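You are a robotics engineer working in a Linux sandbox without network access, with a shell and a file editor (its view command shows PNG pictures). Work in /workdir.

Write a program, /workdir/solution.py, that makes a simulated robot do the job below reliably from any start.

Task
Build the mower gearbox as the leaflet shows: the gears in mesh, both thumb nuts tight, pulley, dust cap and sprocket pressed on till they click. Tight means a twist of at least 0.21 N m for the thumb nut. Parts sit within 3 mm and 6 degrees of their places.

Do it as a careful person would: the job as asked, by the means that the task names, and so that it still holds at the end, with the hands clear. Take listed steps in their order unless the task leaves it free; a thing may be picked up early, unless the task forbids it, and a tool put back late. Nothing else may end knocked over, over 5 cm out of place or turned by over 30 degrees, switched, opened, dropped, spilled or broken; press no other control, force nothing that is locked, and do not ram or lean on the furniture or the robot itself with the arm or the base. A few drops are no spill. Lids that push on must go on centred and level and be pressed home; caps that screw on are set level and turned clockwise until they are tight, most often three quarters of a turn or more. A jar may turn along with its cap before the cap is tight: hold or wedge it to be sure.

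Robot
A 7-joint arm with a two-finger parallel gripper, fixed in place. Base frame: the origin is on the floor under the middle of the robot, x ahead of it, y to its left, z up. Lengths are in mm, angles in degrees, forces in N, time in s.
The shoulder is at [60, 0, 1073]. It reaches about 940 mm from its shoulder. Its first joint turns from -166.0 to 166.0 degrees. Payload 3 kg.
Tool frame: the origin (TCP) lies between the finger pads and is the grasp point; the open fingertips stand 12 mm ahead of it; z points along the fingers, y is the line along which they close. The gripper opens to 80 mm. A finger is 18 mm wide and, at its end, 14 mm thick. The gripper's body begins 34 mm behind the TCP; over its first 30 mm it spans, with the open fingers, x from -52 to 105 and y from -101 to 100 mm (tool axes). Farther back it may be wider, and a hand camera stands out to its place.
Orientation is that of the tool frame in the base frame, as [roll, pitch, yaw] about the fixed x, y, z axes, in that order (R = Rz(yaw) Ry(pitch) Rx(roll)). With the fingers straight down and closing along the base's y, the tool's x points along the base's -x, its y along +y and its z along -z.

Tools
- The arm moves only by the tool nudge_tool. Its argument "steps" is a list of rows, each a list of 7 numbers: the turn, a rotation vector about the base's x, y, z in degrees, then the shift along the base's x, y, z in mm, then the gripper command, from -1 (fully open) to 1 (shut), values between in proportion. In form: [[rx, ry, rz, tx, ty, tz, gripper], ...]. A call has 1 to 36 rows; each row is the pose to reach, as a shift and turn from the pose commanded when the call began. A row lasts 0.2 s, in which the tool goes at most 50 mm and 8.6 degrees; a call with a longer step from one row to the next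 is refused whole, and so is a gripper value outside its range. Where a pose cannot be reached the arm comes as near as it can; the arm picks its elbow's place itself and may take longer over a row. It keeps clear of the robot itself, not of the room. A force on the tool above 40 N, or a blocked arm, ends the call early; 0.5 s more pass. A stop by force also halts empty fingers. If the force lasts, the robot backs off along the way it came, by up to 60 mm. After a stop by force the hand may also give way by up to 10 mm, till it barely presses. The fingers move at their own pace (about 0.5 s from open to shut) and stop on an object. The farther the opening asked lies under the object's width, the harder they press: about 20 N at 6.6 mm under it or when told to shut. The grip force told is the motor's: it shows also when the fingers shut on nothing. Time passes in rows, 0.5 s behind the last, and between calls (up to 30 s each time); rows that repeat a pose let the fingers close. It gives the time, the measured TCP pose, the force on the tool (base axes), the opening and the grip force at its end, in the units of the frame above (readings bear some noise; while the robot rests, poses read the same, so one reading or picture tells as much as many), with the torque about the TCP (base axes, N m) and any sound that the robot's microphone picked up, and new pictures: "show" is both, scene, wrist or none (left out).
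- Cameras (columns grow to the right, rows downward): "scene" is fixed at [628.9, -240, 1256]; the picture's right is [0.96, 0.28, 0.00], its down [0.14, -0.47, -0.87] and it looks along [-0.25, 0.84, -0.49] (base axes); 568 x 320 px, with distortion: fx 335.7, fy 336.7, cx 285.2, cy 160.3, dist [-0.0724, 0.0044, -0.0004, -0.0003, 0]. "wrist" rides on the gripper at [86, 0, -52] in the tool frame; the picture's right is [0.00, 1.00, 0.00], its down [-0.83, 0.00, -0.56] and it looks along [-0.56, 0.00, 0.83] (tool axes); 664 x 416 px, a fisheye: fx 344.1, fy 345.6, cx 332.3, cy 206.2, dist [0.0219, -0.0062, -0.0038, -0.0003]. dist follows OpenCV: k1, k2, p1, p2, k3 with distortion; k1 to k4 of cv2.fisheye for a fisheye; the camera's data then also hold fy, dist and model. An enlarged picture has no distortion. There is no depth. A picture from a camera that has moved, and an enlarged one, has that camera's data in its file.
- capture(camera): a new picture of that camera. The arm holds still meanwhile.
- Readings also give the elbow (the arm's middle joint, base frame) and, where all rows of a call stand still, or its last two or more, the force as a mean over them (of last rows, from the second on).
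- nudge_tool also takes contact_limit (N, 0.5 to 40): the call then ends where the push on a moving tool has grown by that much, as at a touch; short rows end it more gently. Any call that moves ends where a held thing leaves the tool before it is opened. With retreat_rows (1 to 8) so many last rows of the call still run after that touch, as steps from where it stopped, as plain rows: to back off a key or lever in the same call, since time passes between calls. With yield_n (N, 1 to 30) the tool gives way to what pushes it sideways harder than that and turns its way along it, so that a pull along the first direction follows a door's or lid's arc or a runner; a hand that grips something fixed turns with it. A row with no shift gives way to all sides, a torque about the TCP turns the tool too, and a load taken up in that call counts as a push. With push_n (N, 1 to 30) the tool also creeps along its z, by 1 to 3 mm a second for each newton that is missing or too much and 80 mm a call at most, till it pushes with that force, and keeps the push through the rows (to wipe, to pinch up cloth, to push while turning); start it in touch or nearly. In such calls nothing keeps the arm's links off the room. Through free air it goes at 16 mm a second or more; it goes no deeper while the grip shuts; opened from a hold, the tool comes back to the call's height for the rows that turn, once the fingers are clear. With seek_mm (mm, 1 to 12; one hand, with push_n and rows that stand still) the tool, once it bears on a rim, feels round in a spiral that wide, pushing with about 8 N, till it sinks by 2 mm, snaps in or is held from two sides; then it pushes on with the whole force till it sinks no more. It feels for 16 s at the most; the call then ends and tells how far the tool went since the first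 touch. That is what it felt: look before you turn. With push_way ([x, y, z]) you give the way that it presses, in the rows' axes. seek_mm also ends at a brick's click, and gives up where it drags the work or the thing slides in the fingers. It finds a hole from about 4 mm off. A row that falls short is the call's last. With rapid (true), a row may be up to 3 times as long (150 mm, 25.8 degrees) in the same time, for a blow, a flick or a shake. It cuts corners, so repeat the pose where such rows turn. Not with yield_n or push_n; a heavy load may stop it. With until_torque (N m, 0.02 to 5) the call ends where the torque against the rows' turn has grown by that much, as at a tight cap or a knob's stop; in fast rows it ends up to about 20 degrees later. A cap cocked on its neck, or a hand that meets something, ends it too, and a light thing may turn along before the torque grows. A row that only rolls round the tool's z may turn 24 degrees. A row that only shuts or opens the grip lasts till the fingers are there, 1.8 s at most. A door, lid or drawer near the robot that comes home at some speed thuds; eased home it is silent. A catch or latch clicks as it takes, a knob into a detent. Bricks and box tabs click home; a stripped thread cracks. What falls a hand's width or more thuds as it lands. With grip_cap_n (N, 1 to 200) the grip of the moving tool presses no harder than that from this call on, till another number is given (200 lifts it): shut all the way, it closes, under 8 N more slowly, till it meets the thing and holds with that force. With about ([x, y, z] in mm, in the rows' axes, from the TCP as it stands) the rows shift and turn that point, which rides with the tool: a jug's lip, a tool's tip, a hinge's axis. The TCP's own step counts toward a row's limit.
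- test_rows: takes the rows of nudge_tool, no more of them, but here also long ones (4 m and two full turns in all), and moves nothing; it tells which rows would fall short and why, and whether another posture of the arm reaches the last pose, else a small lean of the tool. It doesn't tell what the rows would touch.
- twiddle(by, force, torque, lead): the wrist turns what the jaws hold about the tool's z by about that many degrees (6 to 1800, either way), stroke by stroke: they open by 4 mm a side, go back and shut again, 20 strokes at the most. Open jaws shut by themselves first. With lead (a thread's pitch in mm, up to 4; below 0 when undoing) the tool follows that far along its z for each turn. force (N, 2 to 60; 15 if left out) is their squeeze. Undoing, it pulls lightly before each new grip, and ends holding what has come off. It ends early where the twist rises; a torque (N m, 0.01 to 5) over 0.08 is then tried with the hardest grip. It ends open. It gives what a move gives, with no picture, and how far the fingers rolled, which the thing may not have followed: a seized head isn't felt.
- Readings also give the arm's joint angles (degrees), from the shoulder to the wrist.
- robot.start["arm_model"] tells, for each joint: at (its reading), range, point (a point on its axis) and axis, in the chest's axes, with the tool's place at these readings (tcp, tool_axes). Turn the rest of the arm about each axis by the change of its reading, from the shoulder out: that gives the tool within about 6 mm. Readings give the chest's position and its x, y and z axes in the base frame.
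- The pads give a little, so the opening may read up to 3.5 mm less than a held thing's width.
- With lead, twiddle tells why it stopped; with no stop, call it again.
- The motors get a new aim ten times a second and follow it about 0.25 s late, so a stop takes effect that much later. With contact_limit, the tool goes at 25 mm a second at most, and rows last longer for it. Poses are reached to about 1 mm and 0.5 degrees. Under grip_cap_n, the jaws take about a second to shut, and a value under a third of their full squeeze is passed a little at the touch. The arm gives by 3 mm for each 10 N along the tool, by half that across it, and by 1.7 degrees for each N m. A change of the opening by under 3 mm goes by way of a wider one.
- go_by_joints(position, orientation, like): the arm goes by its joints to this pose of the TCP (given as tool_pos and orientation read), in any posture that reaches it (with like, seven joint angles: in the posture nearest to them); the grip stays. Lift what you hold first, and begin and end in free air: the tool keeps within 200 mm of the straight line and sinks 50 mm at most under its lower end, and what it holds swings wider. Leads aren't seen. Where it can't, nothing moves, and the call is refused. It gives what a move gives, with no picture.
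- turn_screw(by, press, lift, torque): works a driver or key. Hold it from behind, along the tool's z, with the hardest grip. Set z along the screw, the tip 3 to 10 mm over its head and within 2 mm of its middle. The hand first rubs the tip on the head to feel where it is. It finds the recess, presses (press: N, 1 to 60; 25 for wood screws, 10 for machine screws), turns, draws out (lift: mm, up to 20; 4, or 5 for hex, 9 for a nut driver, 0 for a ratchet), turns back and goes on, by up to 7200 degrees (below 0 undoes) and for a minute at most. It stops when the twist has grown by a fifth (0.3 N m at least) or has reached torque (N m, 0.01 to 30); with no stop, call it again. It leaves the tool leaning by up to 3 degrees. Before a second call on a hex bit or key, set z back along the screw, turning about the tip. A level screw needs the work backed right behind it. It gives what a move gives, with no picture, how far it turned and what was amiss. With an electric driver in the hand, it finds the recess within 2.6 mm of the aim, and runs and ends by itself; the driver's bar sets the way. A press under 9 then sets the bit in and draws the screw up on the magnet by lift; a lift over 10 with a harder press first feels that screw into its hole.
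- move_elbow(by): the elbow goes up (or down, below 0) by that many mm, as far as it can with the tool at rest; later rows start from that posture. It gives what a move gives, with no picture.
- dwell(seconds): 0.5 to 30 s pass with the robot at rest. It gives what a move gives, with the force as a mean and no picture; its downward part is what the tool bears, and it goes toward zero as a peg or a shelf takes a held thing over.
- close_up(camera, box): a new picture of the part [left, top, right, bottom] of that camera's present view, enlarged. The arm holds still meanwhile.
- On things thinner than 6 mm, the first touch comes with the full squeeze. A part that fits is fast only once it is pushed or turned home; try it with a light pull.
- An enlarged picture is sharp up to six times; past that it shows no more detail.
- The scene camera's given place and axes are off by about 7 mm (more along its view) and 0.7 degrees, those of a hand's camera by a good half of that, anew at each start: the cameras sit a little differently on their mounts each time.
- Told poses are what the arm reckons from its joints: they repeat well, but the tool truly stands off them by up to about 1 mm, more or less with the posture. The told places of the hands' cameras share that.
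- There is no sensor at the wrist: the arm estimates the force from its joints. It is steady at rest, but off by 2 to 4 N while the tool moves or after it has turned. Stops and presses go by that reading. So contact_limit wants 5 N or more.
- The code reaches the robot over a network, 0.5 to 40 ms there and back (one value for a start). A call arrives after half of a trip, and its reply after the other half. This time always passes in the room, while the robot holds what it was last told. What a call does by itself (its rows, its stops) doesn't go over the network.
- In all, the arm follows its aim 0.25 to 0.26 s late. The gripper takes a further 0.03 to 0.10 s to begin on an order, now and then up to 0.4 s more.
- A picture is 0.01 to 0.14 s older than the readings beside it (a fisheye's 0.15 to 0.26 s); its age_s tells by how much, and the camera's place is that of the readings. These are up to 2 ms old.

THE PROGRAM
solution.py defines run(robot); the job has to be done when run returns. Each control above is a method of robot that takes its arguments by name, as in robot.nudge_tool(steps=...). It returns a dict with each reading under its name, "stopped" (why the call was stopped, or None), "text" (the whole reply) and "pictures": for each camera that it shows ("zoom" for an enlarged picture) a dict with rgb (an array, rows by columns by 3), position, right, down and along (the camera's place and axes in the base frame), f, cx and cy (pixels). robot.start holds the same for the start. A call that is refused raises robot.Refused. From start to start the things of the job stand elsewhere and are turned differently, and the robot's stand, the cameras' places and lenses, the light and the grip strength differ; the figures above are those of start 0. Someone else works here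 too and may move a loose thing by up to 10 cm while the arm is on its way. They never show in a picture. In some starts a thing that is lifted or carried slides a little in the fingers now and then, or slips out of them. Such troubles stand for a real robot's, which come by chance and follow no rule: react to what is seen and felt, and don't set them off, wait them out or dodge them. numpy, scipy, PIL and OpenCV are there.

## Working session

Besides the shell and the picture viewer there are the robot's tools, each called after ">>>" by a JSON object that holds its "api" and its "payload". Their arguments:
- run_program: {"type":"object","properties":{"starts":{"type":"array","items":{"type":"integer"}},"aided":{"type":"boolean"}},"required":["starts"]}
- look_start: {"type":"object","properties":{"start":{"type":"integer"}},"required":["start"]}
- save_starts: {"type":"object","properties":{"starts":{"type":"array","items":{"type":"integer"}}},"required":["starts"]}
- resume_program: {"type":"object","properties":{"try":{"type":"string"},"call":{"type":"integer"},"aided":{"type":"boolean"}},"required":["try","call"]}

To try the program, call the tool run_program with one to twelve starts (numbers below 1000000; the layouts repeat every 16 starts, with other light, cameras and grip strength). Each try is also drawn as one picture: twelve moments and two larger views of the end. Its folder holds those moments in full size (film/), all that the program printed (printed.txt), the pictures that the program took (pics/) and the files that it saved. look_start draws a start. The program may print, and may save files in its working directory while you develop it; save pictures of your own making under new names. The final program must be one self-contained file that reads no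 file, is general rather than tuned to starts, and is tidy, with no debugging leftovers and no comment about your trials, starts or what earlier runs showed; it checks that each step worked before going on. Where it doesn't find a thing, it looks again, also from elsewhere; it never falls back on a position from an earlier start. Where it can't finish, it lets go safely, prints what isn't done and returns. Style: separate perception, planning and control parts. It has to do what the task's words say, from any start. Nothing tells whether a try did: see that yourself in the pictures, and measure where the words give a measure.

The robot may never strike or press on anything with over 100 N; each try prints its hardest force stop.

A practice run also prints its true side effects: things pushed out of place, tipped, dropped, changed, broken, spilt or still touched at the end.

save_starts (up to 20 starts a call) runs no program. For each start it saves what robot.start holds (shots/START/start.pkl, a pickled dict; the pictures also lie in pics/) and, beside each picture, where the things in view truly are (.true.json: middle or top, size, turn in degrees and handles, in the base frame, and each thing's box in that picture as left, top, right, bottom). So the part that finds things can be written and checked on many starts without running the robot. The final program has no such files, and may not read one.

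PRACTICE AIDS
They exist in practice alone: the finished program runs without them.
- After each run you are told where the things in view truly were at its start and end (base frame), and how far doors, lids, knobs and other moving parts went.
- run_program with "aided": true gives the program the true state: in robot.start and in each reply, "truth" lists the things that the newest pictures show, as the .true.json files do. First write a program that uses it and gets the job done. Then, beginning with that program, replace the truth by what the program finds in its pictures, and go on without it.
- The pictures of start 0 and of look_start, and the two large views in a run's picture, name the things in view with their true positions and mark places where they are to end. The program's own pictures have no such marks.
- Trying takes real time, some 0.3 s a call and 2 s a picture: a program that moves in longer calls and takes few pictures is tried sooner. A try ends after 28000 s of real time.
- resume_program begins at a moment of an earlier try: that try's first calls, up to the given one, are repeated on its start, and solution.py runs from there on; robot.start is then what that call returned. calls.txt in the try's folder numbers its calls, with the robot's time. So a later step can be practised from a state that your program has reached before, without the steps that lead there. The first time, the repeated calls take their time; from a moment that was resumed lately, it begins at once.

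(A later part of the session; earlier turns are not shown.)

>>> {"api": "run_program", "payload": {"starts": [101,104,106,12,96,98,100,102], "aided": true}}

```text
start 101: the program ran to its end; ended at 3701 s after 2137 calls; force stops 0; side effects: none; picture: runs/021_start101/film.png
truly, at the start (base frame, mm): flanged bush middle [230.0, 603.0, 763.0], turned -39.0 degrees; flanged bush middle [282.0, 329.0, 749.0], turned -75.0 degrees; flanged bush middle [432.0, 685.0, 749.0], turned -35.0 degrees; flanged bush middle [592.0, 581.0, 749.0], turned 110.0 degrees; flanged bush middle [474.0, 591.0, 763.0], turned -120.0 degrees; flanged bush middle [616.0, 455.0, 763.0], turned 164.0 degrees; pinion shaft middle [370.0, 751.0, 782.0], turned 71.0 degrees; double gear shaft middle [163.0, 812.0, 782.0], turned 78.0 degrees; large gear shaft middle [173.0, 647.0, 796.0], turned -45.0 degrees; pillar middle [624.0, 399.0, 774.0], turned -62.0 degrees; pillar middle [527.0, 396.0, 774.0], turned 16.0 degrees; bridge plate middle [304.0, 431.0, 771.0], turned -45.0 degrees; thumb nut middle [619.0, 263.0, 764.0], turned -26.0 degrees; thumb nut middle [387.0, 279.0, 764.0], turned 140.0 degrees; belt pulley middle [710.0, 434.0, 750.0], turned 156.0 degrees; dust cap middle [667.0, 315.0, 764.0], turned -23.0 degrees
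truly, at the end (base frame, mm): flanged bush middle [442.0, 505.0, 775.0], turned -45.0 degrees; flanged bush middle [282.0, 329.0, 749.0], turned -75.0 degrees; flanged bush middle [432.0, 685.0, 749.0], turned -35.0 degrees; flanged bush middle [592.0, 581.0, 749.0], turned 110.0 degrees; flanged bush middle [378.0, 570.0, 775.0], turned 170.0 degrees; flanged bush middle [410.0, 538.0, 775.0], turned -166.0 degrees; pinion shaft middle [378.0, 570.0, 810.0], turned 61.0 degrees; double gear shaft middle [125.0, 937.0, 763.0], turned -104.0 degrees; large gear shaft middle [173.0, 647.0, 796.0], turned -45.0 degrees; pillar middle [624.0, 399.0, 774.0], turned -62.0 degrees; pillar middle [527.0, 396.0, 774.0], turned 16.0 degrees; bridge plate middle [304.0, 431.0, 771.0], turned -45.0 degrees; thumb nut middle [619.0, 263.0, 764.0], turned -26.0 degrees; thumb nut middle [387.0, 279.0, 764.0], turned 140.0 degrees; belt pulley middle [710.0, 434.0, 750.0], turned 156.0 degrees; dust cap middle [667.0, 316.0, 764.0], turned -23.0 degrees
TROUBLE the double gear shaft at -0 mm along the base, 14 mm over the board could not be fitted: the part slipped out of the fingers
fitted 4 cpu 1877

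start 104: the program ran to its end; ended at 2231 s after 956 calls; force stops 0; side effects: none; picture: runs/021_start104/film.png
truly, at the start (base frame, mm): flanged bush middle [310.0, 354.0, 763.0], turned -112.0 degrees; flanged bush middle [250.0, 375.0, 749.0], turned 33.0 degrees; flanged bush middle [314.0, 295.0, 749.0], turned 120.0 degrees; flanged bush middle [489.0, 109.0, 749.0], turned -3.0 degrees; flanged bush middle [751.0, 404.0, 749.0], turned 93.0 degrees; flanged bush middle [675.0, 344.0, 763.0], turned -8.0 degrees; pinion shaft middle [381.0, 726.0, 782.0], turned 48.0 degrees; double gear shaft middle [254.0, 707.0, 796.0], turned -45.0 degrees; large gear shaft middle [130.0, 749.0, 773.0], turned -130.0 degrees; pillar middle [650.0, 485.0, 760.0], turned -54.0 degrees; pillar middle [559.0, 117.0, 774.0], turned -132.0 degrees; bridge plate middle [339.0, 396.0, 771.0], turned -45.0 degrees; thumb nut middle [508.0, 324.0, 764.0], turned 172.0 degrees; thumb nut middle [646.0, 422.0, 764.0], turned 151.0 degrees; belt pulley middle [655.0, 224.0, 764.0], turned -133.0 degrees; dust cap middle [401.0, 243.0, 750.0], turned 84.0 degrees
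truly, at the end (base frame, mm): flanged bush middle [477.0, 470.0, 775.0], turned 97.0 degrees; flanged bush middle [413.0, 534.0, 825.0], turned -113.0 degrees; flanged bush middle [478.0, 470.0, 825.0], turned 168.0 degrees; flanged bush middle [445.0, 502.0, 825.0], turned 109.0 degrees; pinion shaft middle [413.0, 534.0, 810.0], turned 43.0 degrees; double gear shaft middle [445.0, 502.0, 810.0], turned -15.0 degrees; large gear shaft middle [478.0, 470.0, 810.0], turned -165.0 degrees; pillar middle [516.0, 431.0, 796.0], turned -110.0 degrees; pillar middle [375.0, 572.0, 796.0], turned -54.0 degrees; bridge plate middle [445.0, 502.0, 821.0], turned -45.0 degrees; thumb nut middle [516.0, 431.0, 836.0], turned -55.0 degrees; thumb nut middle [375.0, 572.0, 836.0], turned -71.0 degrees; belt pulley middle [413.0, 534.0, 846.0], turned -58.0 degrees; dust cap middle [445.0, 502.0, 846.0], turned 149.0 degrees; drive sprocket middle [478.0, 470.0, 846.0], turned -72.0 degrees; gearbox base middle [445.0, 501.0, 794.0], turned -45.0 degrees
fitted 17 cpu 809

start 106: the program ran to its end; ended at 1717 s after 746 calls; force stops 0; side effects: none; picture: runs/021_start106/film.png
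truly, at the start (base frame, mm): flanged bush middle [344.0, 277.0, 749.0], turned 22.0 degrees; flanged bush middle [326.0, 501.0, 763.0], turned -45.0 degrees; flanged bush middle [505.0, 632.0, 749.0], turned -164.0 degrees; flanged bush middle [140.0, 570.0, 763.0], turned 61.0 degrees; flanged bush middle [690.0, 223.0, 752.0], turned -147.0 degrees; flanged bush middle [581.0, 580.0, 749.0], turned 166.0 degrees; pinion shaft middle [411.0, 711.0, 782.0], turned -139.0 degrees; double gear shaft middle [152.0, 716.0, 796.0], turned 165.0 degrees; large gear shaft middle [371.0, 778.0, 772.0], turned -59.0 degrees; pillar middle [455.0, 692.0, 760.0], turned -25.0 degrees; pillar middle [730.0, 365.0, 774.0], turned -46.0 degrees; bridge plate middle [339.0, 396.0, 771.0], turned -45.0 degrees; thumb nut middle [626.0, 206.0, 764.0], turned 93.0 degrees; thumb nut middle [601.0, 154.0, 764.0], turned -171.0 degrees; belt pulley middle [615.0, 514.0, 755.0], turned -146.0 degrees; dust cap middle [535.0, 366.0, 764.0], turned -170.0 degrees
truly, at the end (base frame, mm): flanged bush middle [477.0, 470.0, 775.0], turned 102.0 degrees; flanged bush middle [413.0, 534.0, 775.0], turned -115.0 degrees; flanged bush middle [413.0, 535.0, 825.0], turned -141.0 degrees; flanged bush middle [445.0, 503.0, 825.0], turned 134.0 degrees; flanged bush middle [477.0, 471.0, 825.0], turned -133.0 degrees; pinion shaft middle [413.0, 534.0, 810.0], turned -143.0 degrees; double gear shaft middle [445.0, 502.0, 810.0], turned -176.0 degrees; large gear shaft middle [477.0, 471.0, 810.0], turned -23.0 degrees; pillar middle [516.0, 432.0, 796.0], turned -70.0 degrees; pillar middle [375.0, 573.0, 796.0], turned 17.0 degrees; bridge plate middle [445.0, 502.0, 821.0], turned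 -45.0 degrees; thumb nut middle [516.0, 431.0, 836.0], turned -115.0 degrees; thumb nut middle [375.0, 573.0, 838.0], turned -129.0 degrees; belt pulley middle [413.0, 534.0, 846.0], turned -126.0 degrees; dust cap middle [445.0, 502.0, 846.0], turned -136.0 degrees; drive sprocket middle [477.0, 471.0, 846.0], turned -71.0 degrees
fitted 17 cpu 537

start 12: the program ran to its end; ended at 1542 s after 658 calls; force stops 0; side effects: none; picture: runs/021_start12/film.png
truly, at the start (base frame, mm): flanged bush middle [379.0, 296.0, 763.0], turned -65.0 degrees; flanged bush middle [450.0, 265.0, 763.0], turned -40.0 degrees; flanged bush middle [461.0, 696.0, 749.0], turned -42.0 degrees; flanged bush middle [153.0, 487.0, 749.0], turned -179.0 degrees; flanged bush middle [392.0, 668.0, 763.0], turned 7.0 degrees; flanged bush middle [474.0, 592.0, 763.0], turned -158.0 degrees; pinion shaft middle [267.0, 789.0, 796.0], turned 120.0 degrees; double gear shaft middle [170.0, 817.0, 782.0], turned -180.0 degrees; large gear shaft middle [173.0, 647.0, 796.0], turned -45.0 degrees; pillar middle [556.0, 598.0, 760.0], turned -51.0 degrees; pillar middle [691.0, 457.0, 760.0], turned -62.0 degrees; bridge plate middle [304.0, 431.0, 771.0], turned -45.0 degrees; thumb nut middle [551.0, 521.0, 764.0], turned 17.0 degrees; thumb nut middle [641.0, 388.0, 764.0], turned 69.0 degrees; belt pulley middle [286.0, 344.0, 756.0], turned 80.0 degrees; dust cap middle [192.0, 408.0, 750.0], turned 165.0 degrees
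truly, at the end (base frame, mm): flanged bush middle [379.0, 568.0, 825.0], turned -25.0 degrees; flanged bush middle [443.0, 505.0, 775.0], turned 40.0 degrees; flanged bush middle [443.0, 504.0, 825.0], turned -33.0 degrees; flanged bush middle [411.0, 536.0, 825.0], turned -137.0 degrees; flanged bush middle [379.0, 568.0, 775.0], turned 131.0 degrees; pinion shaft middle [379.0, 568.0, 810.0], turned 99.0 degrees; double gear shaft middle [411.0, 536.0, 810.0], turned -162.0 degrees; large gear shaft middle [443.0, 504.0, 810.0], turned -32.0 degrees; pillar middle [340.0, 607.0, 796.0], turned -19.0 degrees; pillar middle [481.0, 466.0, 796.0], turned -3.0 degrees; bridge plate middle [411.0, 536.0, 821.0], turned -45.0 degrees; thumb nut middle [481.0, 466.0, 836.0], turned 17.0 degrees; thumb nut middle [340.0, 608.0, 836.0], turned -124.0 degrees; belt pulley middle [379.0, 568.0, 846.0], turned 123.0 degrees; dust cap middle [411.0, 536.0, 846.0], turned -125.0 degrees; drive sprocket middle [443.0, 504.0, 846.0], turned 24.0 degrees
fitted 17 cpu 385

start 96: the program ran to its end; ended at 1676 s after 736 calls; force stops 0; side effects: none; picture: runs/021_start96/film.png
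truly, at the start (base frame, mm): flanged bush middle [188.0, 789.0, 763.0], turned 134.0 degrees; flanged bush middle [328.0, 767.0, 763.0], turned -165.0 degrees; flanged bush middle [557.0, 661.0, 749.0], turned -42.0 degrees; flanged bush middle [272.0, 643.0, 763.0], turned 108.0 degrees; flanged bush middle [469.0, 340.0, 763.0], turned 36.0 degrees; flanged bush middle [578.0, 204.0, 763.0], turned 150.0 degrees; pinion shaft middle [179.0, 582.0, 796.0], turned -178.0 degrees; double gear shaft middle [398.0, 797.0, 782.0], turned 138.0 degrees; large gear shaft middle [208.0, 682.0, 796.0], turned -45.0 degrees; pillar middle [505.0, 644.0, 774.0], turned 102.0 degrees; pillar middle [738.0, 419.0, 774.0], turned -22.0 degrees; bridge plate middle [339.0, 467.0, 771.0], turned -45.0 degrees; thumb nut middle [551.0, 576.0, 764.0], turned -1.0 degrees; thumb nut middle [668.0, 493.0, 764.0], turned -77.0 degrees; belt pulley middle [344.0, 361.0, 756.0], turned 79.0 degrees; dust cap middle [221.0, 474.0, 750.0], turned -94.0 degrees
truly, at the end (base frame, mm): flanged bush middle [414.0, 605.0, 825.0], turned -175.0 degrees; flanged bush middle [445.0, 573.0, 825.0], turned -134.0 degrees; flanged bush middle [476.0, 540.0, 825.0], turned -178.0 degrees; flanged bush middle [476.0, 540.0, 775.0], turned -136.0 degrees; flanged bush middle [413.0, 605.0, 775.0], turned 121.0 degrees; pinion shaft middle [414.0, 605.0, 810.0], turned 161.0 degrees; double gear shaft middle [445.0, 573.0, 810.0], turned 165.0 degrees; large gear shaft middle [476.0, 540.0, 810.0], turned -30.0 degrees; pillar middle [374.0, 643.0, 796.0], turned -9.0 degrees; pillar middle [516.0, 501.0, 796.0], turned 53.0 degrees; bridge plate middle [445.0, 572.0, 821.0], turned -45.0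 degrees; thumb nut middle [516.0, 502.0, 836.0], turned -43.0 degrees; thumb nut middle [374.0, 643.0, 836.0], turned 82.0 degrees; belt pulley middle [414.0, 605.0, 846.0], turned 122.0 degrees; dust cap middle [445.0, 573.0, 846.0], turned -39.0 degrees; drive sprocket middle [476.0, 540.0, 846.0], turned -125.0 degrees
fitted 17 cpu 408

start 98: the program ran to its end; ended at 1566 s after 676 calls; force stops 0; side effects: none; picture: runs/021_start98/film.png
truly, at the start (base frame, mm): flanged bush middle [312.0, 745.0, 763.0], turned -65.0 degrees; flanged bush middle [110.0, 573.0, 763.0], turned 45.0 degrees; flanged bush middle [172.0, 534.0, 763.0], turned -178.0 degrees; flanged bush middle [546.0, 528.0, 763.0], turned 125.0 degrees; flanged bush middle [547.0, 185.0, 763.0], turned -42.0 degrees; flanged bush middle [540.0, 413.0, 763.0], turned -77.0 degrees; pinion shaft middle [394.0, 731.0, 782.0], turned 165.0 degrees; double gear shaft middle [219.0, 743.0, 796.0], turned -45.0 degrees; large gear shaft middle [118.0, 740.0, 780.0], turned 29.0 degrees; pillar middle [461.0, 156.0, 750.0], turned 135.0 degrees; pillar middle [609.0, 465.0, 774.0], turned 7.0 degrees; bridge plate middle [304.0, 431.0, 771.0], turned -45.0 degrees; thumb nut middle [604.0, 233.0, 764.0], turned 174.0 degrees; thumb nut middle [289.0, 301.0, 750.0], turned 147.0 degrees; belt pulley middle [489.0, 590.0, 764.0], turned 83.0 degrees; dust cap middle [513.0, 207.0, 764.0], turned -147.0 degrees
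truly, at the end (base frame, mm): flanged bush middle [443.0, 504.0, 825.0], turned -45.0 degrees; flanged bush middle [379.0, 569.0, 825.0], turned 47.0 degrees; flanged bush middle [379.0, 569.0, 775.0], turned -42.0 degrees; flanged bush middle [411.0, 537.0, 825.0], turned 15.0 degrees; pinion shaft middle [379.0, 569.0, 810.0], turned 157.0 degrees; double gear shaft middle [411.0, 537.0, 810.0], turned -27.0 degrees; large gear shaft middle [443.0, 505.0, 810.0], turned 5.0 degrees; pillar middle [481.0, 466.0, 796.0], turned -88.0 degrees; bridge plate middle [411.0, 537.0, 821.0], turned -45.0 degrees; thumb nut middle [340.0, 607.0, 836.0], turned -9.0 degrees; thumb nut middle [481.0, 466.0, 836.0], turned -49.0 degrees; belt pulley middle [379.0, 569.0, 846.0], turned -31.0 degrees; dust cap middle [411.0, 537.0, 846.0], turned -63.0 degrees; drive sprocket middle [443.0, 505.0, 846.0], turned 97.0 degrees; gearbox base middle [410.0, 537.0, 794.0], turned -45.0 degrees; gearbox board middle [375.0, 502.0, 755.0], turned -45.0 degrees
fitted 17 cpu 381

start 100: the program ran to its end; ended at 1546 s after 634 calls; force stops 0; side effects: none; picture: runs/021_start100/film.png
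truly, at the start (base frame, mm): flanged bush middle [588.0, 482.0, 763.0], turned 89.0 degrees; flanged bush middle [180.0, 534.0, 752.0], turned -30.0 degrees; flanged bush middle [423.0, 290.0, 751.0], turned 69.0 degrees; flanged bush middle [288.0, 646.0, 763.0], turned 40.0 degrees; flanged bush middle [239.0, 588.0, 763.0], turned 172.0 degrees; flanged bush middle [513.0, 711.0, 749.0], turned 62.0 degrees; pinion shaft middle [241.0, 453.0, 782.0], turned 32.0 degrees; double gear shaft middle [138.0, 593.0, 796.0], turned 145.0 degrees; large gear shaft middle [153.0, 803.0, 782.0], turned 75.0 degrees; pillar middle [492.0, 624.0, 774.0], turned 29.0 degrees; pillar middle [486.0, 216.0, 760.0], turned 147.0 degrees; bridge plate middle [339.0, 467.0, 771.0], turned -45.0 degrees; thumb nut middle [737.0, 422.0, 764.0], turned 22.0 degrees; thumb nut middle [670.0, 456.0, 764.0], turned -134.0 degrees; belt pulley middle [595.0, 560.0, 764.0], turned 141.0 degrees; dust cap middle [453.0, 246.0, 750.0], turned -100.0 degrees
truly, at the end (base frame, mm): flanged bush middle [414.0, 604.0, 775.0], turned 50.0 degrees; flanged bush middle [477.0, 540.0, 825.0], turned 18.0 degrees; flanged bush middle [414.0, 604.0, 825.0], turned 37.0 degrees; flanged bush middle [477.0, 540.0, 775.0], turned 157.0 degrees; flanged bush middle [445.0, 573.0, 825.0], turned -83.0 degrees; pinion shaft middle [414.0, 604.0, 810.0], turned 22.0 degrees; double gear shaft middle [445.0, 573.0, 810.0], turned 161.0 degrees; large gear shaft middle [477.0, 540.0, 810.0], turned 92.0 degrees; pillar middle [516.0, 502.0, 796.0], turned -96.0 degrees; pillar middle [375.0, 643.0, 796.0], turned -114.0 degrees; bridge plate middle [445.0, 572.0, 821.0], turned -45.0 degrees;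 thumb nut middle [516.0, 502.0, 836.0], turned 157.0 degrees; thumb nut middle [375.0, 643.0, 836.0], turned 27.0 degrees; belt pulley middle [414.0, 604.0, 846.0], turned 56.0 degrees; dust cap middle [445.0, 573.0, 846.0], turned -36.0 degrees; drive sprocket middle [477.0, 540.0, 846.0], turned -29.0 degrees
fitted 17 cpu 322

start 102: the program ran to its end; ended at 1629 s after 966 calls; force stops 0; side effects: none; picture: runs/021_start102/film.png
truly, at the start (base frame, mm): flanged bush middle [341.0, 563.0, 763.0], turned -81.0 degrees; flanged bush middle [150.0, 553.0, 763.0], turned 70.0 degrees; flanged bush middle [207.0, 497.0, 763.0], turned -9.0 degrees; flanged bush middle [708.0, 349.0, 763.0], turned -18.0 degrees; flanged bush middle [542.0, 573.0, 749.0], turned -153.0 degrees; flanged bush middle [320.0, 277.0, 749.0], turned 112.0 degrees; pinion shaft middle [254.0, 458.0, 796.0], turned 86.0 degrees; double gear shaft middle [184.0, 697.0, 782.0], turned -17.0 degrees; large gear shaft middle [398.0, 722.0, 782.0], turned 23.0 degrees; pillar middle [480.0, 219.0, 774.0], turned 36.0 degrees; pillar middle [761.0, 281.0, 774.0], turned -16.0 degrees; bridge plate middle [375.0, 361.0, 771.0], turned -45.0 degrees; thumb nut middle [556.0, 519.0, 764.0], turned -86.0 degrees; thumb nut middle [628.0, 465.0, 764.0], turned 156.0 degrees; belt pulley middle [651.0, 130.0, 764.0], turned -88.0 degrees; dust cap middle [385.0, 228.0, 750.0], turned 164.0 degrees
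truly, at the end (base frame, mm): flanged bush middle [449.0, 500.0, 825.0], turned 1.0 degrees; flanged bush middle [449.0, 499.0, 775.0], turned -58.0 degrees; flanged bush middle [481.0, 467.0, 825.0], turned 73.0 degrees; flanged bush middle [570.0, 258.0, 765.0], turned 132.0 degrees; pinion shaft middle [449.0, 499.0, 810.0], turned 66.0 degrees; double gear shaft middle [481.0, 467.0, 810.0], turned 4.0 degrees; large gear shaft middle [513.0, 435.0, 810.0], turned 51.0 degrees; pillar middle [551.0, 397.0, 796.0], turned -51.0 degrees; bridge plate middle [481.0, 468.0, 821.0], turned -45.0 degrees; thumb nut middle [556.0, 519.0, 764.0], turned -86.0 degrees; thumb nut middle [628.0, 465.0, 764.0], turned 156.0 degrees; belt pulley middle [651.0, 130.0, 764.0], turned -88.0 degrees; dust cap middle [385.0, 228.0, 750.0], turned 164.0 degrees; drive sprocket middle [556.0, 143.0, 764.0], turned -134.0 degrees; gearbox base middle [481.0, 467.0, 794.0], turned -45.0 degrees; gearbox board middle [445.0, 431.0, 755.0], turned -45.0 degrees
TROUBLE the bush at +45 mm along the base, 62 mm over the board could not be fitted: no such part was found
fitted 11 cpu 515
```

```bash
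cd /workdir; grep -E "TROUBLE|wring" runs/021_start*/log.txt | sed 's/runs.021_//; s/.log.txt//' | cut -c1-200
```

```text
start100:wring -0.18 -0.26 40.0 22.2 None
start100:wring 0.0 -0.16 39.3 22.2 None
start100:wring 0.02 0.01 39.3 22.2 stopped in row 20: the torque grew by the amount asked; the commanded pose is now the measured one
start100:wring -0.41 -0.32 40.1 22.3 None
start100:wring 0.12 -0.09 3.9 22.1 stopped in row 3: the torque grew by the amount asked; the commanded pose is now the measured one
start101:TROUBLE the part is no longer where it was
start101:TROUBLE the part slipped out of the fingers
start102:TROUBLE the part slipped out of the fingers
start104:TROUBLE the part slipped out of the fingers
start104:TROUBLE the fingers did not close on the part
start104:wring -0.28 -0.15 40.0 27.9 None
start104:wring 0.43 -0.25 7.2 26.8 stopped in row 6: the torque grew by the amount asked; the commanded pose is now the measured one
start104:wring 0.0 0.0 40.1 27.7 None
start104:wring 0.02 -0.04 0.7 27.5 stopped in row 2: the torque grew by the amount asked; the commanded pose is now the measured one
start106:TROUBLE the part is no longer where it was
start106:wring 0.8 0.29 17.2 26.0 stopped in row 9: the torque grew by the amount asked; the commanded pose is now the measured one
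start106:wring 0.59 0.1 40.0 26.5 None
start106:wring 0.12 0.12 24.8 26.3 stopped in row 15: the torque grew by the amount asked; the commanded pose is now the measured one
start12:wring 0.13 0.24 39.6 23.2 None
start12:wring -0.1 -0.08 11.1 22.5 stopped in row 8: the torque grew by the amount asked; the commanded pose is now the measured one
start12:wring 0.19 0.08 39.6 23.0 None
start12:wring -0.04 -0.2 11.3 23.0 stopped in row 8: the torque grew by the amount asked; the commanded pose is now the measured one
start12:TROUBLE the arm found no way
start96:TROUBLE the part slipped out of the fingers
start96:TROUBLE the part slipped out of the fingers
start96:wring 0.44 0.14 39.9 30.0 None
start96:wring -0.29 -0.06 11.6 29.5 stopped in row 7: the torque grew by the amount asked; the commanded pose is now the measured one
start96:wring 0.4 0.21 39.8 29.6 None
start96:wring -0.43 -0.18 11.6 30.1 stopped in row 7: the torque grew by the amount asked; the commanded pose is now the measured one
start96:TROUBLE the part slipped out of the fingers
start98:TROUBLE the part is no longer where it was
start98:wring -0.23 -0.15 39.8 26.1 None
start98:wring 0.2 -0.04 11.2 25.8 stopped in row 8: the torque grew by the amount asked; the commanded pose is now the measured one
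start98:wring -0.3 -0.17 39.8 25.7 None
start98:wring 0.29 -0.04 10.7 25.8 stopped in row 7: the torque grew by the amount asked; the commanded pose is now the measured one
```

```bash
cd /workdir && grep -v -E "^#|== state" runs/021_start101/log.txt | sed -n '/double gear shaft at/,$p' | cut -c1-170 | head -70
```

```text
===== double gear shaft at -0 mm along the base, 14 mm over the board
locate double gear shaft [-369.   20.   28.] [ 0.3   0.03 -0.17] 0.72 0 2
transfer -10 12 [ 0.   0.  61.5] 3.3 0.2 None
TROUBLE the part is no longer where it was
locate double gear shaft [-369.   20.   28.] [0. 0. 0.] 0.72 0 0
locate double gear shaft [-446.   35.   25.] [ 0.14  0.06 -0.  ] 0.52 34 2
transfer -65 12 [ 2.5   0.   62.75] 13.8 2.7 33
TROUBLE the part slipped out of the fingers
locate double gear shaft [-486.   82.    8.] [0. 0. 0.] 0.66 116 0
locate double gear shaft [-485.   82.    9.] [0. 0. 0.] 0.8 117 0
locate double gear shaft [-485.   82.    9.] [0. 0. 0.] 0.79 116 0
locate double gear shaft [-485.   82.    8.] [0. 0. 0.] 0.79 116 0
locate double gear shaft [-485.   82.    8.] [0. 0. 0.] 0.77 117 0
locate double gear shaft [-485.   82.    9.] [0. 0. 0.] 0.8 116 0
locate double gear shaft [-485.   82.    9.] [0. 0. 0.] 0.8 117 0
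locate double gear shaft [-485.   82.    8.] [0. 0. 0.] 0.8 117 0
locate double gear shaft [-486.   82.    8.] [0. 0. 0.] 0.79 116 0
locate double gear shaft [-485.   82.    8.] [0. 0. 0.] 0.8 116 0
locate double gear shaft [-485.   82.    8.] [0. 0. 0.] 0.8 117 0
```

```bash
cd /workdir && sed -n '/double gear shaft at/,$p' runs/021_start101/log.txt | cut -c1-210 | head -75
```

```text
===== double gear shaft at -0 mm along the base, 14 mm over the board
#215 358s nudge_2  p=[-44.1   0.8 165. ] F=[-0.2 -0.4 -1. ] w=19.9 
#216 361s go_by_  p=[-383.8  -12.4  167.8] F=[ 1.9 -0.4  0.8] w=19.9 
#219 365s go_by_  p=[-344.1   -4.7  167.2] F=[ 1.2 -1.8 -0.2] w=19.9 
locate double gear shaft [-369.   20.   28.] [ 0.3   0.03 -0.17] 0.72 0 2
transfer -10 12 [ 0.   0.  61.5] 3.3 0.2 None
#222 379s go_by_  p=[-369.    20.2  120.9] F=[ 0.4 -0.4  1.3] w=19.9 
#223 380s nudge_1  p=[-369.1   20.5  105.3] F=[ 0.9 -0.5 -0.5] w=19.9 
#224 381s nudge_2  p=[-369.    20.5  105.3] F=[ 1.5 -0.9 -1.2] w=25.7 
TROUBLE the part is no longer where it was
#227 395s nudge_1  p=[-368.6   20.2  119.6] F=[ 1.1 -0.7 -1.4] w=25.7 
#228 397s go_by_  p=[-383.6  -11.9  167.3] F=[ 0.5 -0.6  0.4] w=25.7 
#231 401s go_by_  p=[-344.1   -4.6  167.3] F=[ 0.4 -0.7 -0.9] w=25.7 
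locate double gear shaft [-369.   20.   28.] [0. 0. 0.] 0.72 0 0
#234 406s go_by_  p=[-310.7   41.   260.6] F=[ 1.4 -1.  -0.9] w=25.7 
#237 410s go_by_  p=[-368.2  -42.9  261.1] F=[ 0.5 -1.1 -0.4] w=25.7 
#240 413s go_by_  p=[-309.5   -1.9  260.3] F=[ 2.  -0.3 -1. ] w=25.7 
#243 432s go_by_  p=[-430.6  -22.4  155.1] F=[-0.2 -1.2  0. ] w=25.7 
#246 435s go_by_  p=[-393.     9.1  155.6] F=[ 1.4  0.1 -0.3] w=25.7 
#249 466s go_by_  p=[-429.9  -21.8  155.6] F=[ 0.8 -1.6  0.3] w=25.7 
#252 470s go_by_  p=[-392.4    9.7  156.5] F=[0.5 0.2 0. ] w=25.7 
locate double gear shaft [-446.   35.   25.] [ 0.14  0.06 -0.  ] 0.52 34 2
transfer -65 12 [ 2.5   0.   62.75] 13.8 2.7 33
#255 496s go_by_  p=[-461.3   24.9  119.7] F=[-0.1 -0.8  0.4] w=25.7 
#256 497s nudge_1  p=[-461.5   25.3   96.3] F=[ 1.2 -1.5  0. ] w=25.7 
#257 498s nudge_2  p=[-461.6   25.3   96.5] F=[ 0.6 -1.3  0.4] w=25.7 
#260 502s nudge_6 {'contact_limit': 9.0} p=[-454.6   35.5   43.4] F=[ 0.5 -0.8  0.6] w=25.7 
#261 503s nudge_1  p=[-454.6   35.7   43.6] F=[0.5 1.1 1.2] w=11.7 
#262 504s nudge_4  p=[-461.5   24.3   96. ] F=[ 0.7  1.  -5.2] w=11.7 
#263 507s nudge_36  p=[-364.7   12.8  109.8] F=[-0.3  1.3  1. ] w=0.0 stopped in row 8: the held thing left the tool; the commanded pose is now the measured one
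TROUBLE the part slipped out of the fingers
#264 508s nudge_1  p=[-365.5   11.2  117.7] F=[-0.8 -0.2  1.1] w=0.0 
#265 512s go_by_  p=[-337.4   16.3  240.4] F=[1.6 0.4 0.2] w=0.0 
#268 515s go_by_  p=[-356.6  -53.1  232.9] F=[0.1 0.5 0.2] w=0.0 
#271 518s go_by_  p=[-297.2  -12.2  233.4] F=[ 0.4  0.7 -0.3] w=0.0 
locate double gear shaft [-486.   82.    8.] [0. 0. 0.] 0.66 116 0
#274 545s go_by_  p=[-454.7   28.   240.9] F=[ 0.8 -0.7 -0.2] w=0.0 
#277 547s go_by_  p=[-445.9   34.6  240.6] F=[-0.7 -0.  -0.1] w=0.0 
#280 549s go_by_  p=[-454.2   28.3  240.8] F=[ 1.   2.1 -0.1] w=0.0 
#283 575s go_by_  p=[-370.3   15.   137.4] F=[1.  0.4 0.2] w=0.0 
#286 578s go_by_  p=[-342.4   25.2  137.3] F=[-0.5  0.2 -1.6] w=0.0 
#289 584s go_by_  p=[-388.  -213.2  257.5] F=[1.1 0.6 0.4] w=0.0 
#292 587s go_by_  p=[-208.  -213.8  258.3] F=[0.4 1.1 1.6] w=0.0 
#295 590s nudge_6  p=[ -27.2 -214.2  257.6] F=[-0.   1.6  1.2] w=0.0 
#298 593s go_by_  p=[ 152.3 -213.8  257.8] F=[-0.1  0.1 -0.2] w=0.0 
#301 596s nudge_6  p=[ 332.3 -214.4  257.9] F=[ 0.5 -0.2  0. ] w=0.0 
#304 598s go_by_  p=[331.5 -63.8 257.7] F=[0.2 0.1 1. ] w=0.0 
#307 601s nudge_6  p=[152. -64. 258.] F=[0.8 1.1 0.2] w=0.0 
#310 604s nudge_6  p=[-28.7 -63.9 258.2] F=[0.6 1.2 0.3] w=0.0 
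#313 608s go_by_  p=[-207.3  -63.4  257.4] F=[-0.3  1.7  1.4] w=0.0 
#316 610s go_by_  p=[-387.2  -63.6  257.7] F=[-0.7 -0.   0.9] w=0.0 
#319 614s go_by_  p=[-381.7  -10.8  229.7] F=[-1.6 -0.6  0.3] w=0.0 
#322 616s go_by_  p=[-241.5   58.1  248.5] F=[-0.1  0.1  1.4] w=0.0 
#325 619s go_by_  p=[-27.6  86.  258.4] F=[1.1 0.1 1.8] w=0.0 
#328 622s nudge_6  p=[151.   85.9 258.6] F=[ 0.5 -0.6  1. ] w=0.0 
#331 625s nudge_7  p=[331.3  86.3 258.3] F=[-0.1  0.2  0.4] w=0.0 
#334 658s go_by_  p=[-227.6  -89.8  156. ] F=[ 0.2 -0.4  1.4] w=0.0 
#337 662s go_by_  p=[-213.1  -88.9  155.6] F=[ 1.1  0.  -0.7] w=0.0 
#340 667s go_by_  p=[ 364.2 -211.9  141.5] F=[0.4 1.7 1.1] w=0.0 
#343 671s go_by_  p=[ 378.3 -212.2  141.5] F=[ 0.3  1.  -1.3] w=0.0 
#346 678s go_by_  p=[-193.7   91.7  137.1] F=[0.1 1.3 1. ] w=0.0 
#349 682s go_by_  p=[-162.6  109.1  141.2] F=[ 0.  -1.1 -0.4] w=0.0 
#352 689s go_by_  p=[ 135.5 -250.9  141. ] F=[ 0.8 -0.2  1.4] w=0.0 
#355 693s go_by_  p=[ 149.7 -251.3  141.3] F=[ 0.6  1.3 -1.6] w=0.0 
#358 699s go_by_  p=[ 129.9 -224.5  141.2] F=[0.7 0.4 0.4] w=0.0 
#361 703s go_by_  p=[ 144.1 -224.4  141. ] F=[ 1.1  0.2 -1.1] w=0.0 
#364 708s go_by_  p=[ 177.4 -256.6  141.4] F=[0.8 0.4 1.2] w=0.0 
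#367 712s go_by_  p=[ 192.2 -257.1  141.2] F=[-0.1  0.5 -1.2] w=0.0 
#370 720s go_by_  p=[-509.9 -236.7  140.4] F=[1.4 0.  0.6] w=0.0 
#373 723s go_by_  p=[-513.  -254.6  141.4] F=[ 1.4 -0.4 -0.2] w=0.0 
#376 729s go_by_  p=[-314.2 -251.3  141.6] F=[-0.4  1.   1. ] w=0.0 
#379 733s go_by_  p=[-300.  -251.   141.1] F=[ 0.4  0.3 -0.9] w=0.0 
#382 738s go_by_  p=[ 324.9 -221.6  140.7] F=[0.6 0.7 0.8] w=0.0 
#385 742s go_by_  p=[ 339.4 -220.9  141.4] F=[-0.1  0.7 -1. ] w=0.0 
#388 748s go_by_  p=[-46.7 145.9 137.2] F=[-0.1 -0.4 -0.4] w=0.0 
```

View /workdir/runs/021_start101/film.png

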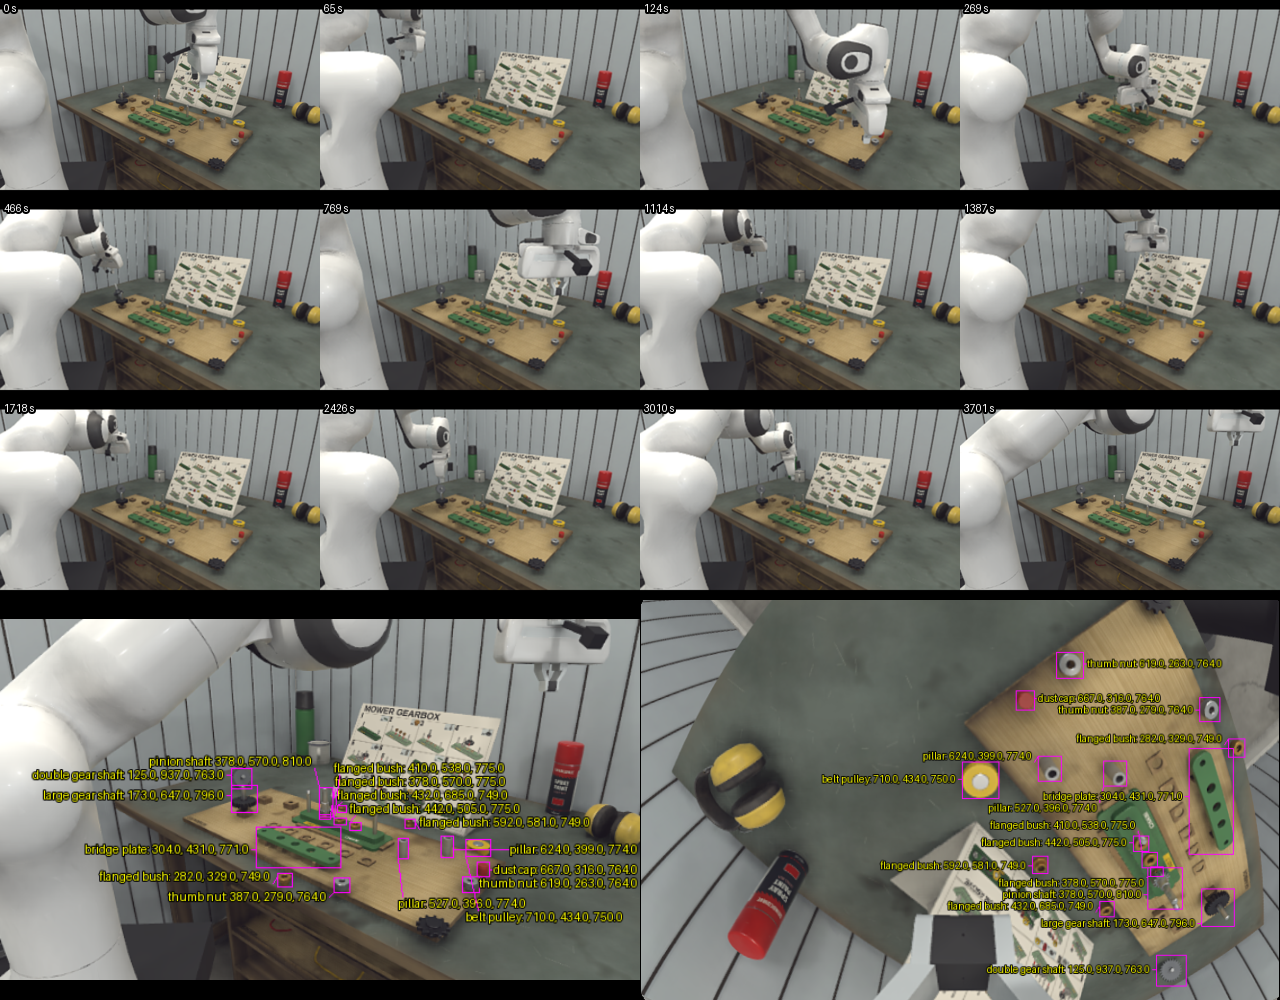

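```bash
cd /workdir && for s in 102 104 96; do echo "--- $s"; grep -v "== state" runs/021_start$s/log.txt | grep -n -B9 -A0 "TROUBLE the part slipped" | cut -c1-190 | grep -E "transfer|locate|TROUB|stopped|nudge_[0-9]+  .*w=" ; done
```

```text
--- 102
181-locate pillar [330.  67.  20.] [-0.28 -0.19  0.73] 0.78 0 2
182-transfer 0 20 [ 0.    0.   28.25] 0.7 0.3 None
184-#265 489s nudge_2  p=[330.   67.4  75.4] F=[-0.4 -0.6  0.7] w=19.8 
185-#266 490s nudge_2  p=[329.8  67.1  75.1] F=[-0.5 -0.9  1.1] w=33.8 
187-#270 495s nudge_1  p=[329.7  66.7  28.9] F=[-0.2  0.2  1.2] w=18.9 
188-#271 496s nudge_4  p=[329.6  66.7  75.2] F=[-1.1  0.8 -0.8] w=0.0 
189:TROUBLE the part slipped out of the fingers
--- 104
174-locate double gear shaft [-280.   10.   42.] [-0.   -0.04  0.68] 0.69 0 2
175-transfer 0 12 [ 0.    0.   60.25] 1.3 0.1 None
177-#289 469s nudge_1  p=[-279.8   10.   119.7] F=[0.4 1.9 1. ] w=19.6 
178-#290 470s nudge_2  p=[-279.8   10.   119.7] F=[0.3 1.7 0.8] w=25.6 
180-#294 475s nudge_1  p=[-279.4   10.    60.6] F=[-0.6 -0.4  0.3] w=11.8 
181-#295 477s nudge_4  p=[-280.3    9.3  119.3] F=[-1.2 -1.6 -6.5] w=11.8 
182-#296 479s nudge_21  p=[-190.8    7.7  119.7] F=[-1.7 -2.  -1.9] w=0.0 stopped in row 8: the held thing left the tool; the commanded pose is now the measured one
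183:TROUBLE the part slipped out of the fingers
--- 96
299-transfer 0 26 [ 0.   0.  24.5] 2.7 0.3 None
300-#386 749s nudge_1  p=[-183.8 -135.5  120.1] F=[-0.2  1.2 -0.4] w=40.0 
302-#388 752s nudge_3  p=[-180.1 -139.4   59.4] F=[-0.6  0.9  0.4] w=40.0 
303-#389 752s nudge_2  p=[-180.2 -139.6   59.6] F=[-0.9  1.2  0.1] w=40.0 
305-#393 757s nudge_1  p=[-180.3 -139.9   25.1] F=[ 0.8 -1.   0. ] w=24.5 
306-#394 758s nudge_3  p=[-180.1 -140.1   59.4] F=[ 1.3 -0.2 -1.2] w=10.1 
307-#395 759s nudge_19  p=[-179.6 -139.3   59.3] F=[ 1.9  0.9 -1.6] w=0.0 stopped in row 2: the held thing left the tool; the commanded pose is now the measured one
308:TROUBLE the part slipped out of the fingers
318-locate bush [-181. -140.    9.] [-0.3  -0.39 -0.38] 0.76 1 2
319-transfer 0 26 [ 0.   0.  24.5] 2.7 0.3 None
320-#415 788s nudge_1  p=[-184.8 -135.   120. ] F=[ 1.3 -1.9  0.9] w=0.0 
322-#417 790s nudge_3  p=[-180.5 -139.5   60.2] F=[ 1.3 -0.5  0.9] w=0.0 
323-#418 791s nudge_2  p=[-180.5 -140.1   59.8] F=[ 1.  -0.4  0.3] w=40.0 
325-#422 795s nudge_1  p=[-180.3 -140.2   25.1] F=[ 0.4 -0.1 -0.9] w=24.5 
326-#423 796s nudge_3  p=[-180.6 -140.1   59.9] F=[-0.2  2.1 -0.6] w=0.0 
327:TROUBLE the part slipped out of the fingers
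558-transfer 0 50 [ 0.    0.   22.25] 2.7 0.1 None
559-#687 1587s nudge_1  p=[ 227.  -217.7  120.4] F=[ 0.7 -1.4  1.3] w=27.7 
561-#689 1591s nudge_3  p=[ 230.4 -227.9   45.2] F=[-1.1  0.4 -1.5] w=27.7 
562-#690 1592s nudge_2  p=[ 230.4 -228.    45. ] F=[-1.3  0.1 -1.9] w=63.7 
564-#694 1597s nudge_1  p=[ 228.2 -221.9   10.4] F=[-0.6  0.   0.7] w=50.4 
565-#695 1598s nudge_3  p=[ 229.7 -228.1   44.2] F=[-1.   0.7 -0.6] w=50.4 
566-#696 1602s nudge_23  p=[ 99.1 -68.2  94.9] F=[ 3.3 -0.3  1.9] w=0.0 stopped in row 17: the held thing left the tool; the commanded pose is now the measured one
567:TROUBLE the part slipped out of the fingers
```

```bash
cd /workdir && for s in 102 104 96; do echo "--- $s"; grep -v -E "^#|== state" runs/021_start$s/log.txt | grep -A7 "TROUBLE the part slipped" | cut -c1-130; done
```

```text
--- 102
TROUBLE the part slipped out of the fingers
locate pillar [ 175. -176.   20.] [ 0.17 -0.11 -0.14] 0.78 0 2
transfer 0 20 [ 0.    0.   28.25] 0.7 0.3 None
held [-0.   -0.88  0.1 ] [0.   0.01 0.  ] 0.67 193
mate [ 0.37 -0.2   0.  ]
gap 0.1
seated [-0.08  0.01  0.41] 0.2 0.85 252
===== pillar at +100 mm along the base, 22 mm over the board
--- 104
TROUBLE the part slipped out of the fingers
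locate double gear shaft [-271.    7.   58.] [-0.08 -0.05  0.42] 0.71 0 2
transfer 0 12 [ 0.    0.   60.25] 1.3 0.1 None
held [ 0.   -0.09  0.07] [-0.01 -0.    0.  ] 0.71 455
mate [-0.22  0.49  0.  ]
gap 0.4
seated [ 0.18 -0.05  1.58] 0.4 0.65 754
===== large gear shaft at +45 mm along the base, 14 mm over the board
--- 96
TROUBLE the part slipped out of the fingers
locate bush [-181. -140.    9.] [-0.3  -0.39 -0.38] 0.76 1 2
transfer 0 26 [ 0.   0.  24.5] 2.7 0.3 None
TROUBLE the part slipped out of the fingers
locate bush [-176. -138.    9.] [ 0.24 -0.62 -0.82] 0.82 0 2
transfer 0 26 [ 0.   0.  24.5] 2.7 0.3 None
held [-0.01  0.99 -0.44] [0.   0.01 0.  ] 0.74 264
mate [-0.2  -0.83  0.  ]
gap -0.3
seated [-0.08 -0.01 -0.23] 0.5 0.87 232
===== bush at +45 mm along the base, 62 mm over the board
--
TROUBLE the part slipped out of the fingers
locate sprocket [ 123. -107.   13.] [0.05 0.17 0.05] 0.6 17 2
transfer 0 50 [ 0.    0.   19.75] 1.9 0.1 None
held [0.01 0.25 1.16] [0. 0. 0.] 0.42 391
mate [ 0.11 -1.35  0.  ]
gap -1.1
seated [-0.09 -1.06 -1.58] 1.3 0.5 400
```

```bash
cd /workdir && sed -n '/^class Kind/,$p' src/b_models.py
```

```text
class Kind:
    """A kind of part. Its z points up as it sits in the gearbox, from its foot.

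    `grips` are the bands by which it may be held: (width, lowest z, highest z).
    """

    name: str
    colour: str
    solids: list
    rough: Outline
    fine: Outline
    grips: list
    gears: list = ()
    ends_alike: bool = False

    def __post_init__(self):
        self.round = self.solids[0].round
        self.weight_z = np.average([s.pose[2, 3] for s in self.solids], weights=[s.half.prod() for s in self.solids])
        self.rims = np.array([(s.half[0], s.pose[2, 3] + side * s.half[2]) for s in self.solids for side in (-1, 1)])
        self.radius, self.height = self.rims.max(0)
        self.middle = UP * self.height / 2
        self.size = np.hypot(self.radius, self.height / 2)
        self.period = max((gear.period for gear in self.gears), default=0.0)
        self.skin = np.vstack([solid.skin(4.0) for solid in self.solids])

    def distance(self, points):
        return np.min([solid.distance(points) for solid in self.solids], axis=0)

    def depth(self, axes):
        """How far its lowest point lies under its middle when its axis points these ways."""
        rise = np.asarray(axes)[..., 2:].clip(-1, 1)
        return (self.rims[:, 0] * np.sqrt(1 - rise ** 2) - (self.rims[:, 1] - self.height / 2) * rise).max(-1)

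    def posed(self, middles, axes):
        """Its pose (or many) from the place of its middle and its axis."""
        rotation = turn(level(heading_of(axes) + np.pi / 2) * angle_between(UP, axes)[..., None])
        return pose_of(rotation, middles - axes * self.height / 2)


def turned_kind(name, colour, profile, grips, gears=(), ends_alike=False):
    cores = [Solid.cylinder(min(r0, r1), (z0, z1)) for (r0, z0, _), (r1, z1, _) in zip(profile, profile[1:]) if z1 > z0]
    pitch = 2.8 if gears else 1.8
    rough, fine = Outline(cores, pitch), Outline(cores, pitch * 0.6)
    roots = [gear.flank[0][0] for gear in gears]
    rough.add_turned(profile, False, skip=roots)
    fine.add_turned(profile, True, skip=roots)
    for gear in gears:
        rough.add_knurl(gear.flank[2][0], gear.z)
        fine.add_loop(gear.polygon(), gear.z[0], ((0, -1), (0, -1)))
        fine.add_loop(gear.polygon(), gear.z[1], ((0, 1), (0, 1)))
    wheels = [Solid.cylinder(gear.flank[-1][0], gear.z) for gear in gears]
    return Kind(name, colour, cores + wheels, rough, fine, grips, gears, ends_alike)


def bridge_kind():
    solids = [Solid.box((-115, 115), (-20, 20), (0, 10))]
    rough, fine = Outline(solids, 4.0), Outline(solids, 2.0)
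    for outline in (rough, fine):
        outline.add_loop(rounded_rectangle(115, 20, 14), 10 - CHAMFER)
        outline.pitch /= 2
        for x, radius in [(x, 9.25) for x in BORE_XS] + [(x, 5.6) for x in STUD_XS]:
            outline.add_loop(circle(radius, 0.3) + (x, 0), 10 - CHAMFER, ((0, 1), (0, 1)))
    return Kind("bridge plate", "green", solids, rough, fine, grips=[(40, 0, 10)])


def shaft_profile(*body):
    return [(0, 0, 0), (6, 0, 1.2), (6, 15, 0), (9, 15, 0.8), *body, (9, 46.5, 0.8), (6, 46.5, 0), (6, 84, 1.3), (0, 84, 0)]


SMALL_FLANK = [(11.9, 1.3), (14.0, 1.7), (15.5, 1.4), (17.4, 0.5)]
LARGE_FLANK = [(26.9, 1.9), (28.5, 1.9), (30.0, 1.55), (32.3, 0.6)]
SPROCKET_FLANK = [(19.6, 5.1), (20.0, 3.6), (21.2, 2.3), (23.0, 1.7), (25.2, 1.9)]

BUSH = turned_kind("bush", "brass", [(6.25, 0, 0.8), (9, 0, 0.8), (9, 10, 0), (13, 10, 0.5), (13, 18, 0.8), (6.25, 18, 0.8)],
            grips=[(26, 10, 18), (18, 0, 10)])
PILLAR = turned_kind("pillar", "grey", [(5.5, 0, 0.8), (10, 0, 0.8), (10, 40, 0.8), (5.5, 40, 0.8)],
              grips=[(20, 0, 40)], ends_alike=True)
NUT = turned_kind("thumb nut", "grey", [(5.4, 0, 0.8), (9, 0, 0.6), (9, 7, 0), (14, 7, 1), (14, 20, 1), (5.4, 20, 0.9)],
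           grips=[(28, 7, 20)])
CAP = turned_kind("dust cap", "red", [(0, 16, 0), (6.2, 16, 0), (6.2, 0, 0.8), (10, 0, 0.6), (10, 20, 1), (0, 20, 0)],
           grips=[(20, 0, 20)])
PULLEY = turned_kind("pulley", "yellow",
              [(0, 16, 0), (6.2, 16, 0), (6.2, 0, 0.8), (12, 0, 0), (12, 2, 0), (25, 2, 0.5), (25, 4.5, 0), (17, 9, 0),
               (17, 11, 0), (25, 15.5, 0), (25, 18, 0.3), (12, 18, 0), (12, 20, 0.8), (0, 20, 0)], grips=[(50, 2, 18)])
SPROCKET = turned_kind("sprocket", "grey",
                [(0, 16, 0), (6.2, 16, 0), (6.2, 0, 0.8), (12, 0, 0.6), (12, 9, 0), (19.6, 9, 0), (19.6, 17, 0),
                 (12, 17, 0), (12, 20, 0.8), (0, 20, 0)], grips=[(50, 9, 17)], gears=[Gear(12, SPROCKET_FLANK, (9, 17))])
PINION = turned_kind("pinion shaft", "grey",
              shaft_profile((9, 17, 0), (11.9, 17, 0), (11.9, 29, 0), (9, 29, 0)),
              grips=[(12, 47, 84)], gears=[Gear(12, SMALL_FLANK, (17, 29))])
DOUBLE = turned_kind("double gear shaft", "grey",
              shaft_profile((9, 17, 0), (26.9, 17, 0), (26.9, 29.6, 0), (11.9, 29.6, 0), (11.9, 43.2, 0), (9, 43.2, 0)),
              grips=[(12, 47, 84)],
              gears=[Gear(24, LARGE_FLANK, (17, 29.6), 7.5 * DEG), Gear(12, SMALL_FLANK, (29.6, 43.2))])
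LARGE = turned_kind("large gear shaft", "grey",
             shaft_profile((9, 31, 0), (26.9, 31, 0), (26.9, 43.8, 0), (9, 43.8, 0)),
             grips=[(12, 47, 84)], gears=[Gear(24, LARGE_FLANK, (31, 43.8))])
BRIDGE = bridge_kind()

STOCK = {BRIDGE: 1, BUSH: 6, PINION: 1, DOUBLE: 1, LARGE: 1, PILLAR: 2, NUT: 2, PULLEY: 1, CAP: 1, SPROCKET: 1}
SHAFTS = (PINION, DOUBLE, LARGE)
PRESS_ONS = (PULLEY, CAP, SPROCKET)

# The leaflet, from the middle of its foot; it is taken a little steeper than it stands.
LEAFLET_WIDTH = 420.0
LEAFLET = Solid.box((-LEAFLET_WIDTH / 2 - 4, LEAFLET_WIDTH / 2 + 4), (-3, 130), (0, 305)).moved(pose_of(turn(-22 * DEG * EX)))
WORK_AREA = ((-520, 520), (TABLE_EDGE_Y - 10, 260))
FENCES = [Solid.box((-900, 900), (340, 900), (TABLE_Z, 300))] + [
    Solid.box(sorted((side * 640, side * 1200)), (TABLE_EDGE_Y, 900), (TABLE_Z, 300)) for side in (-1, 1)]
```

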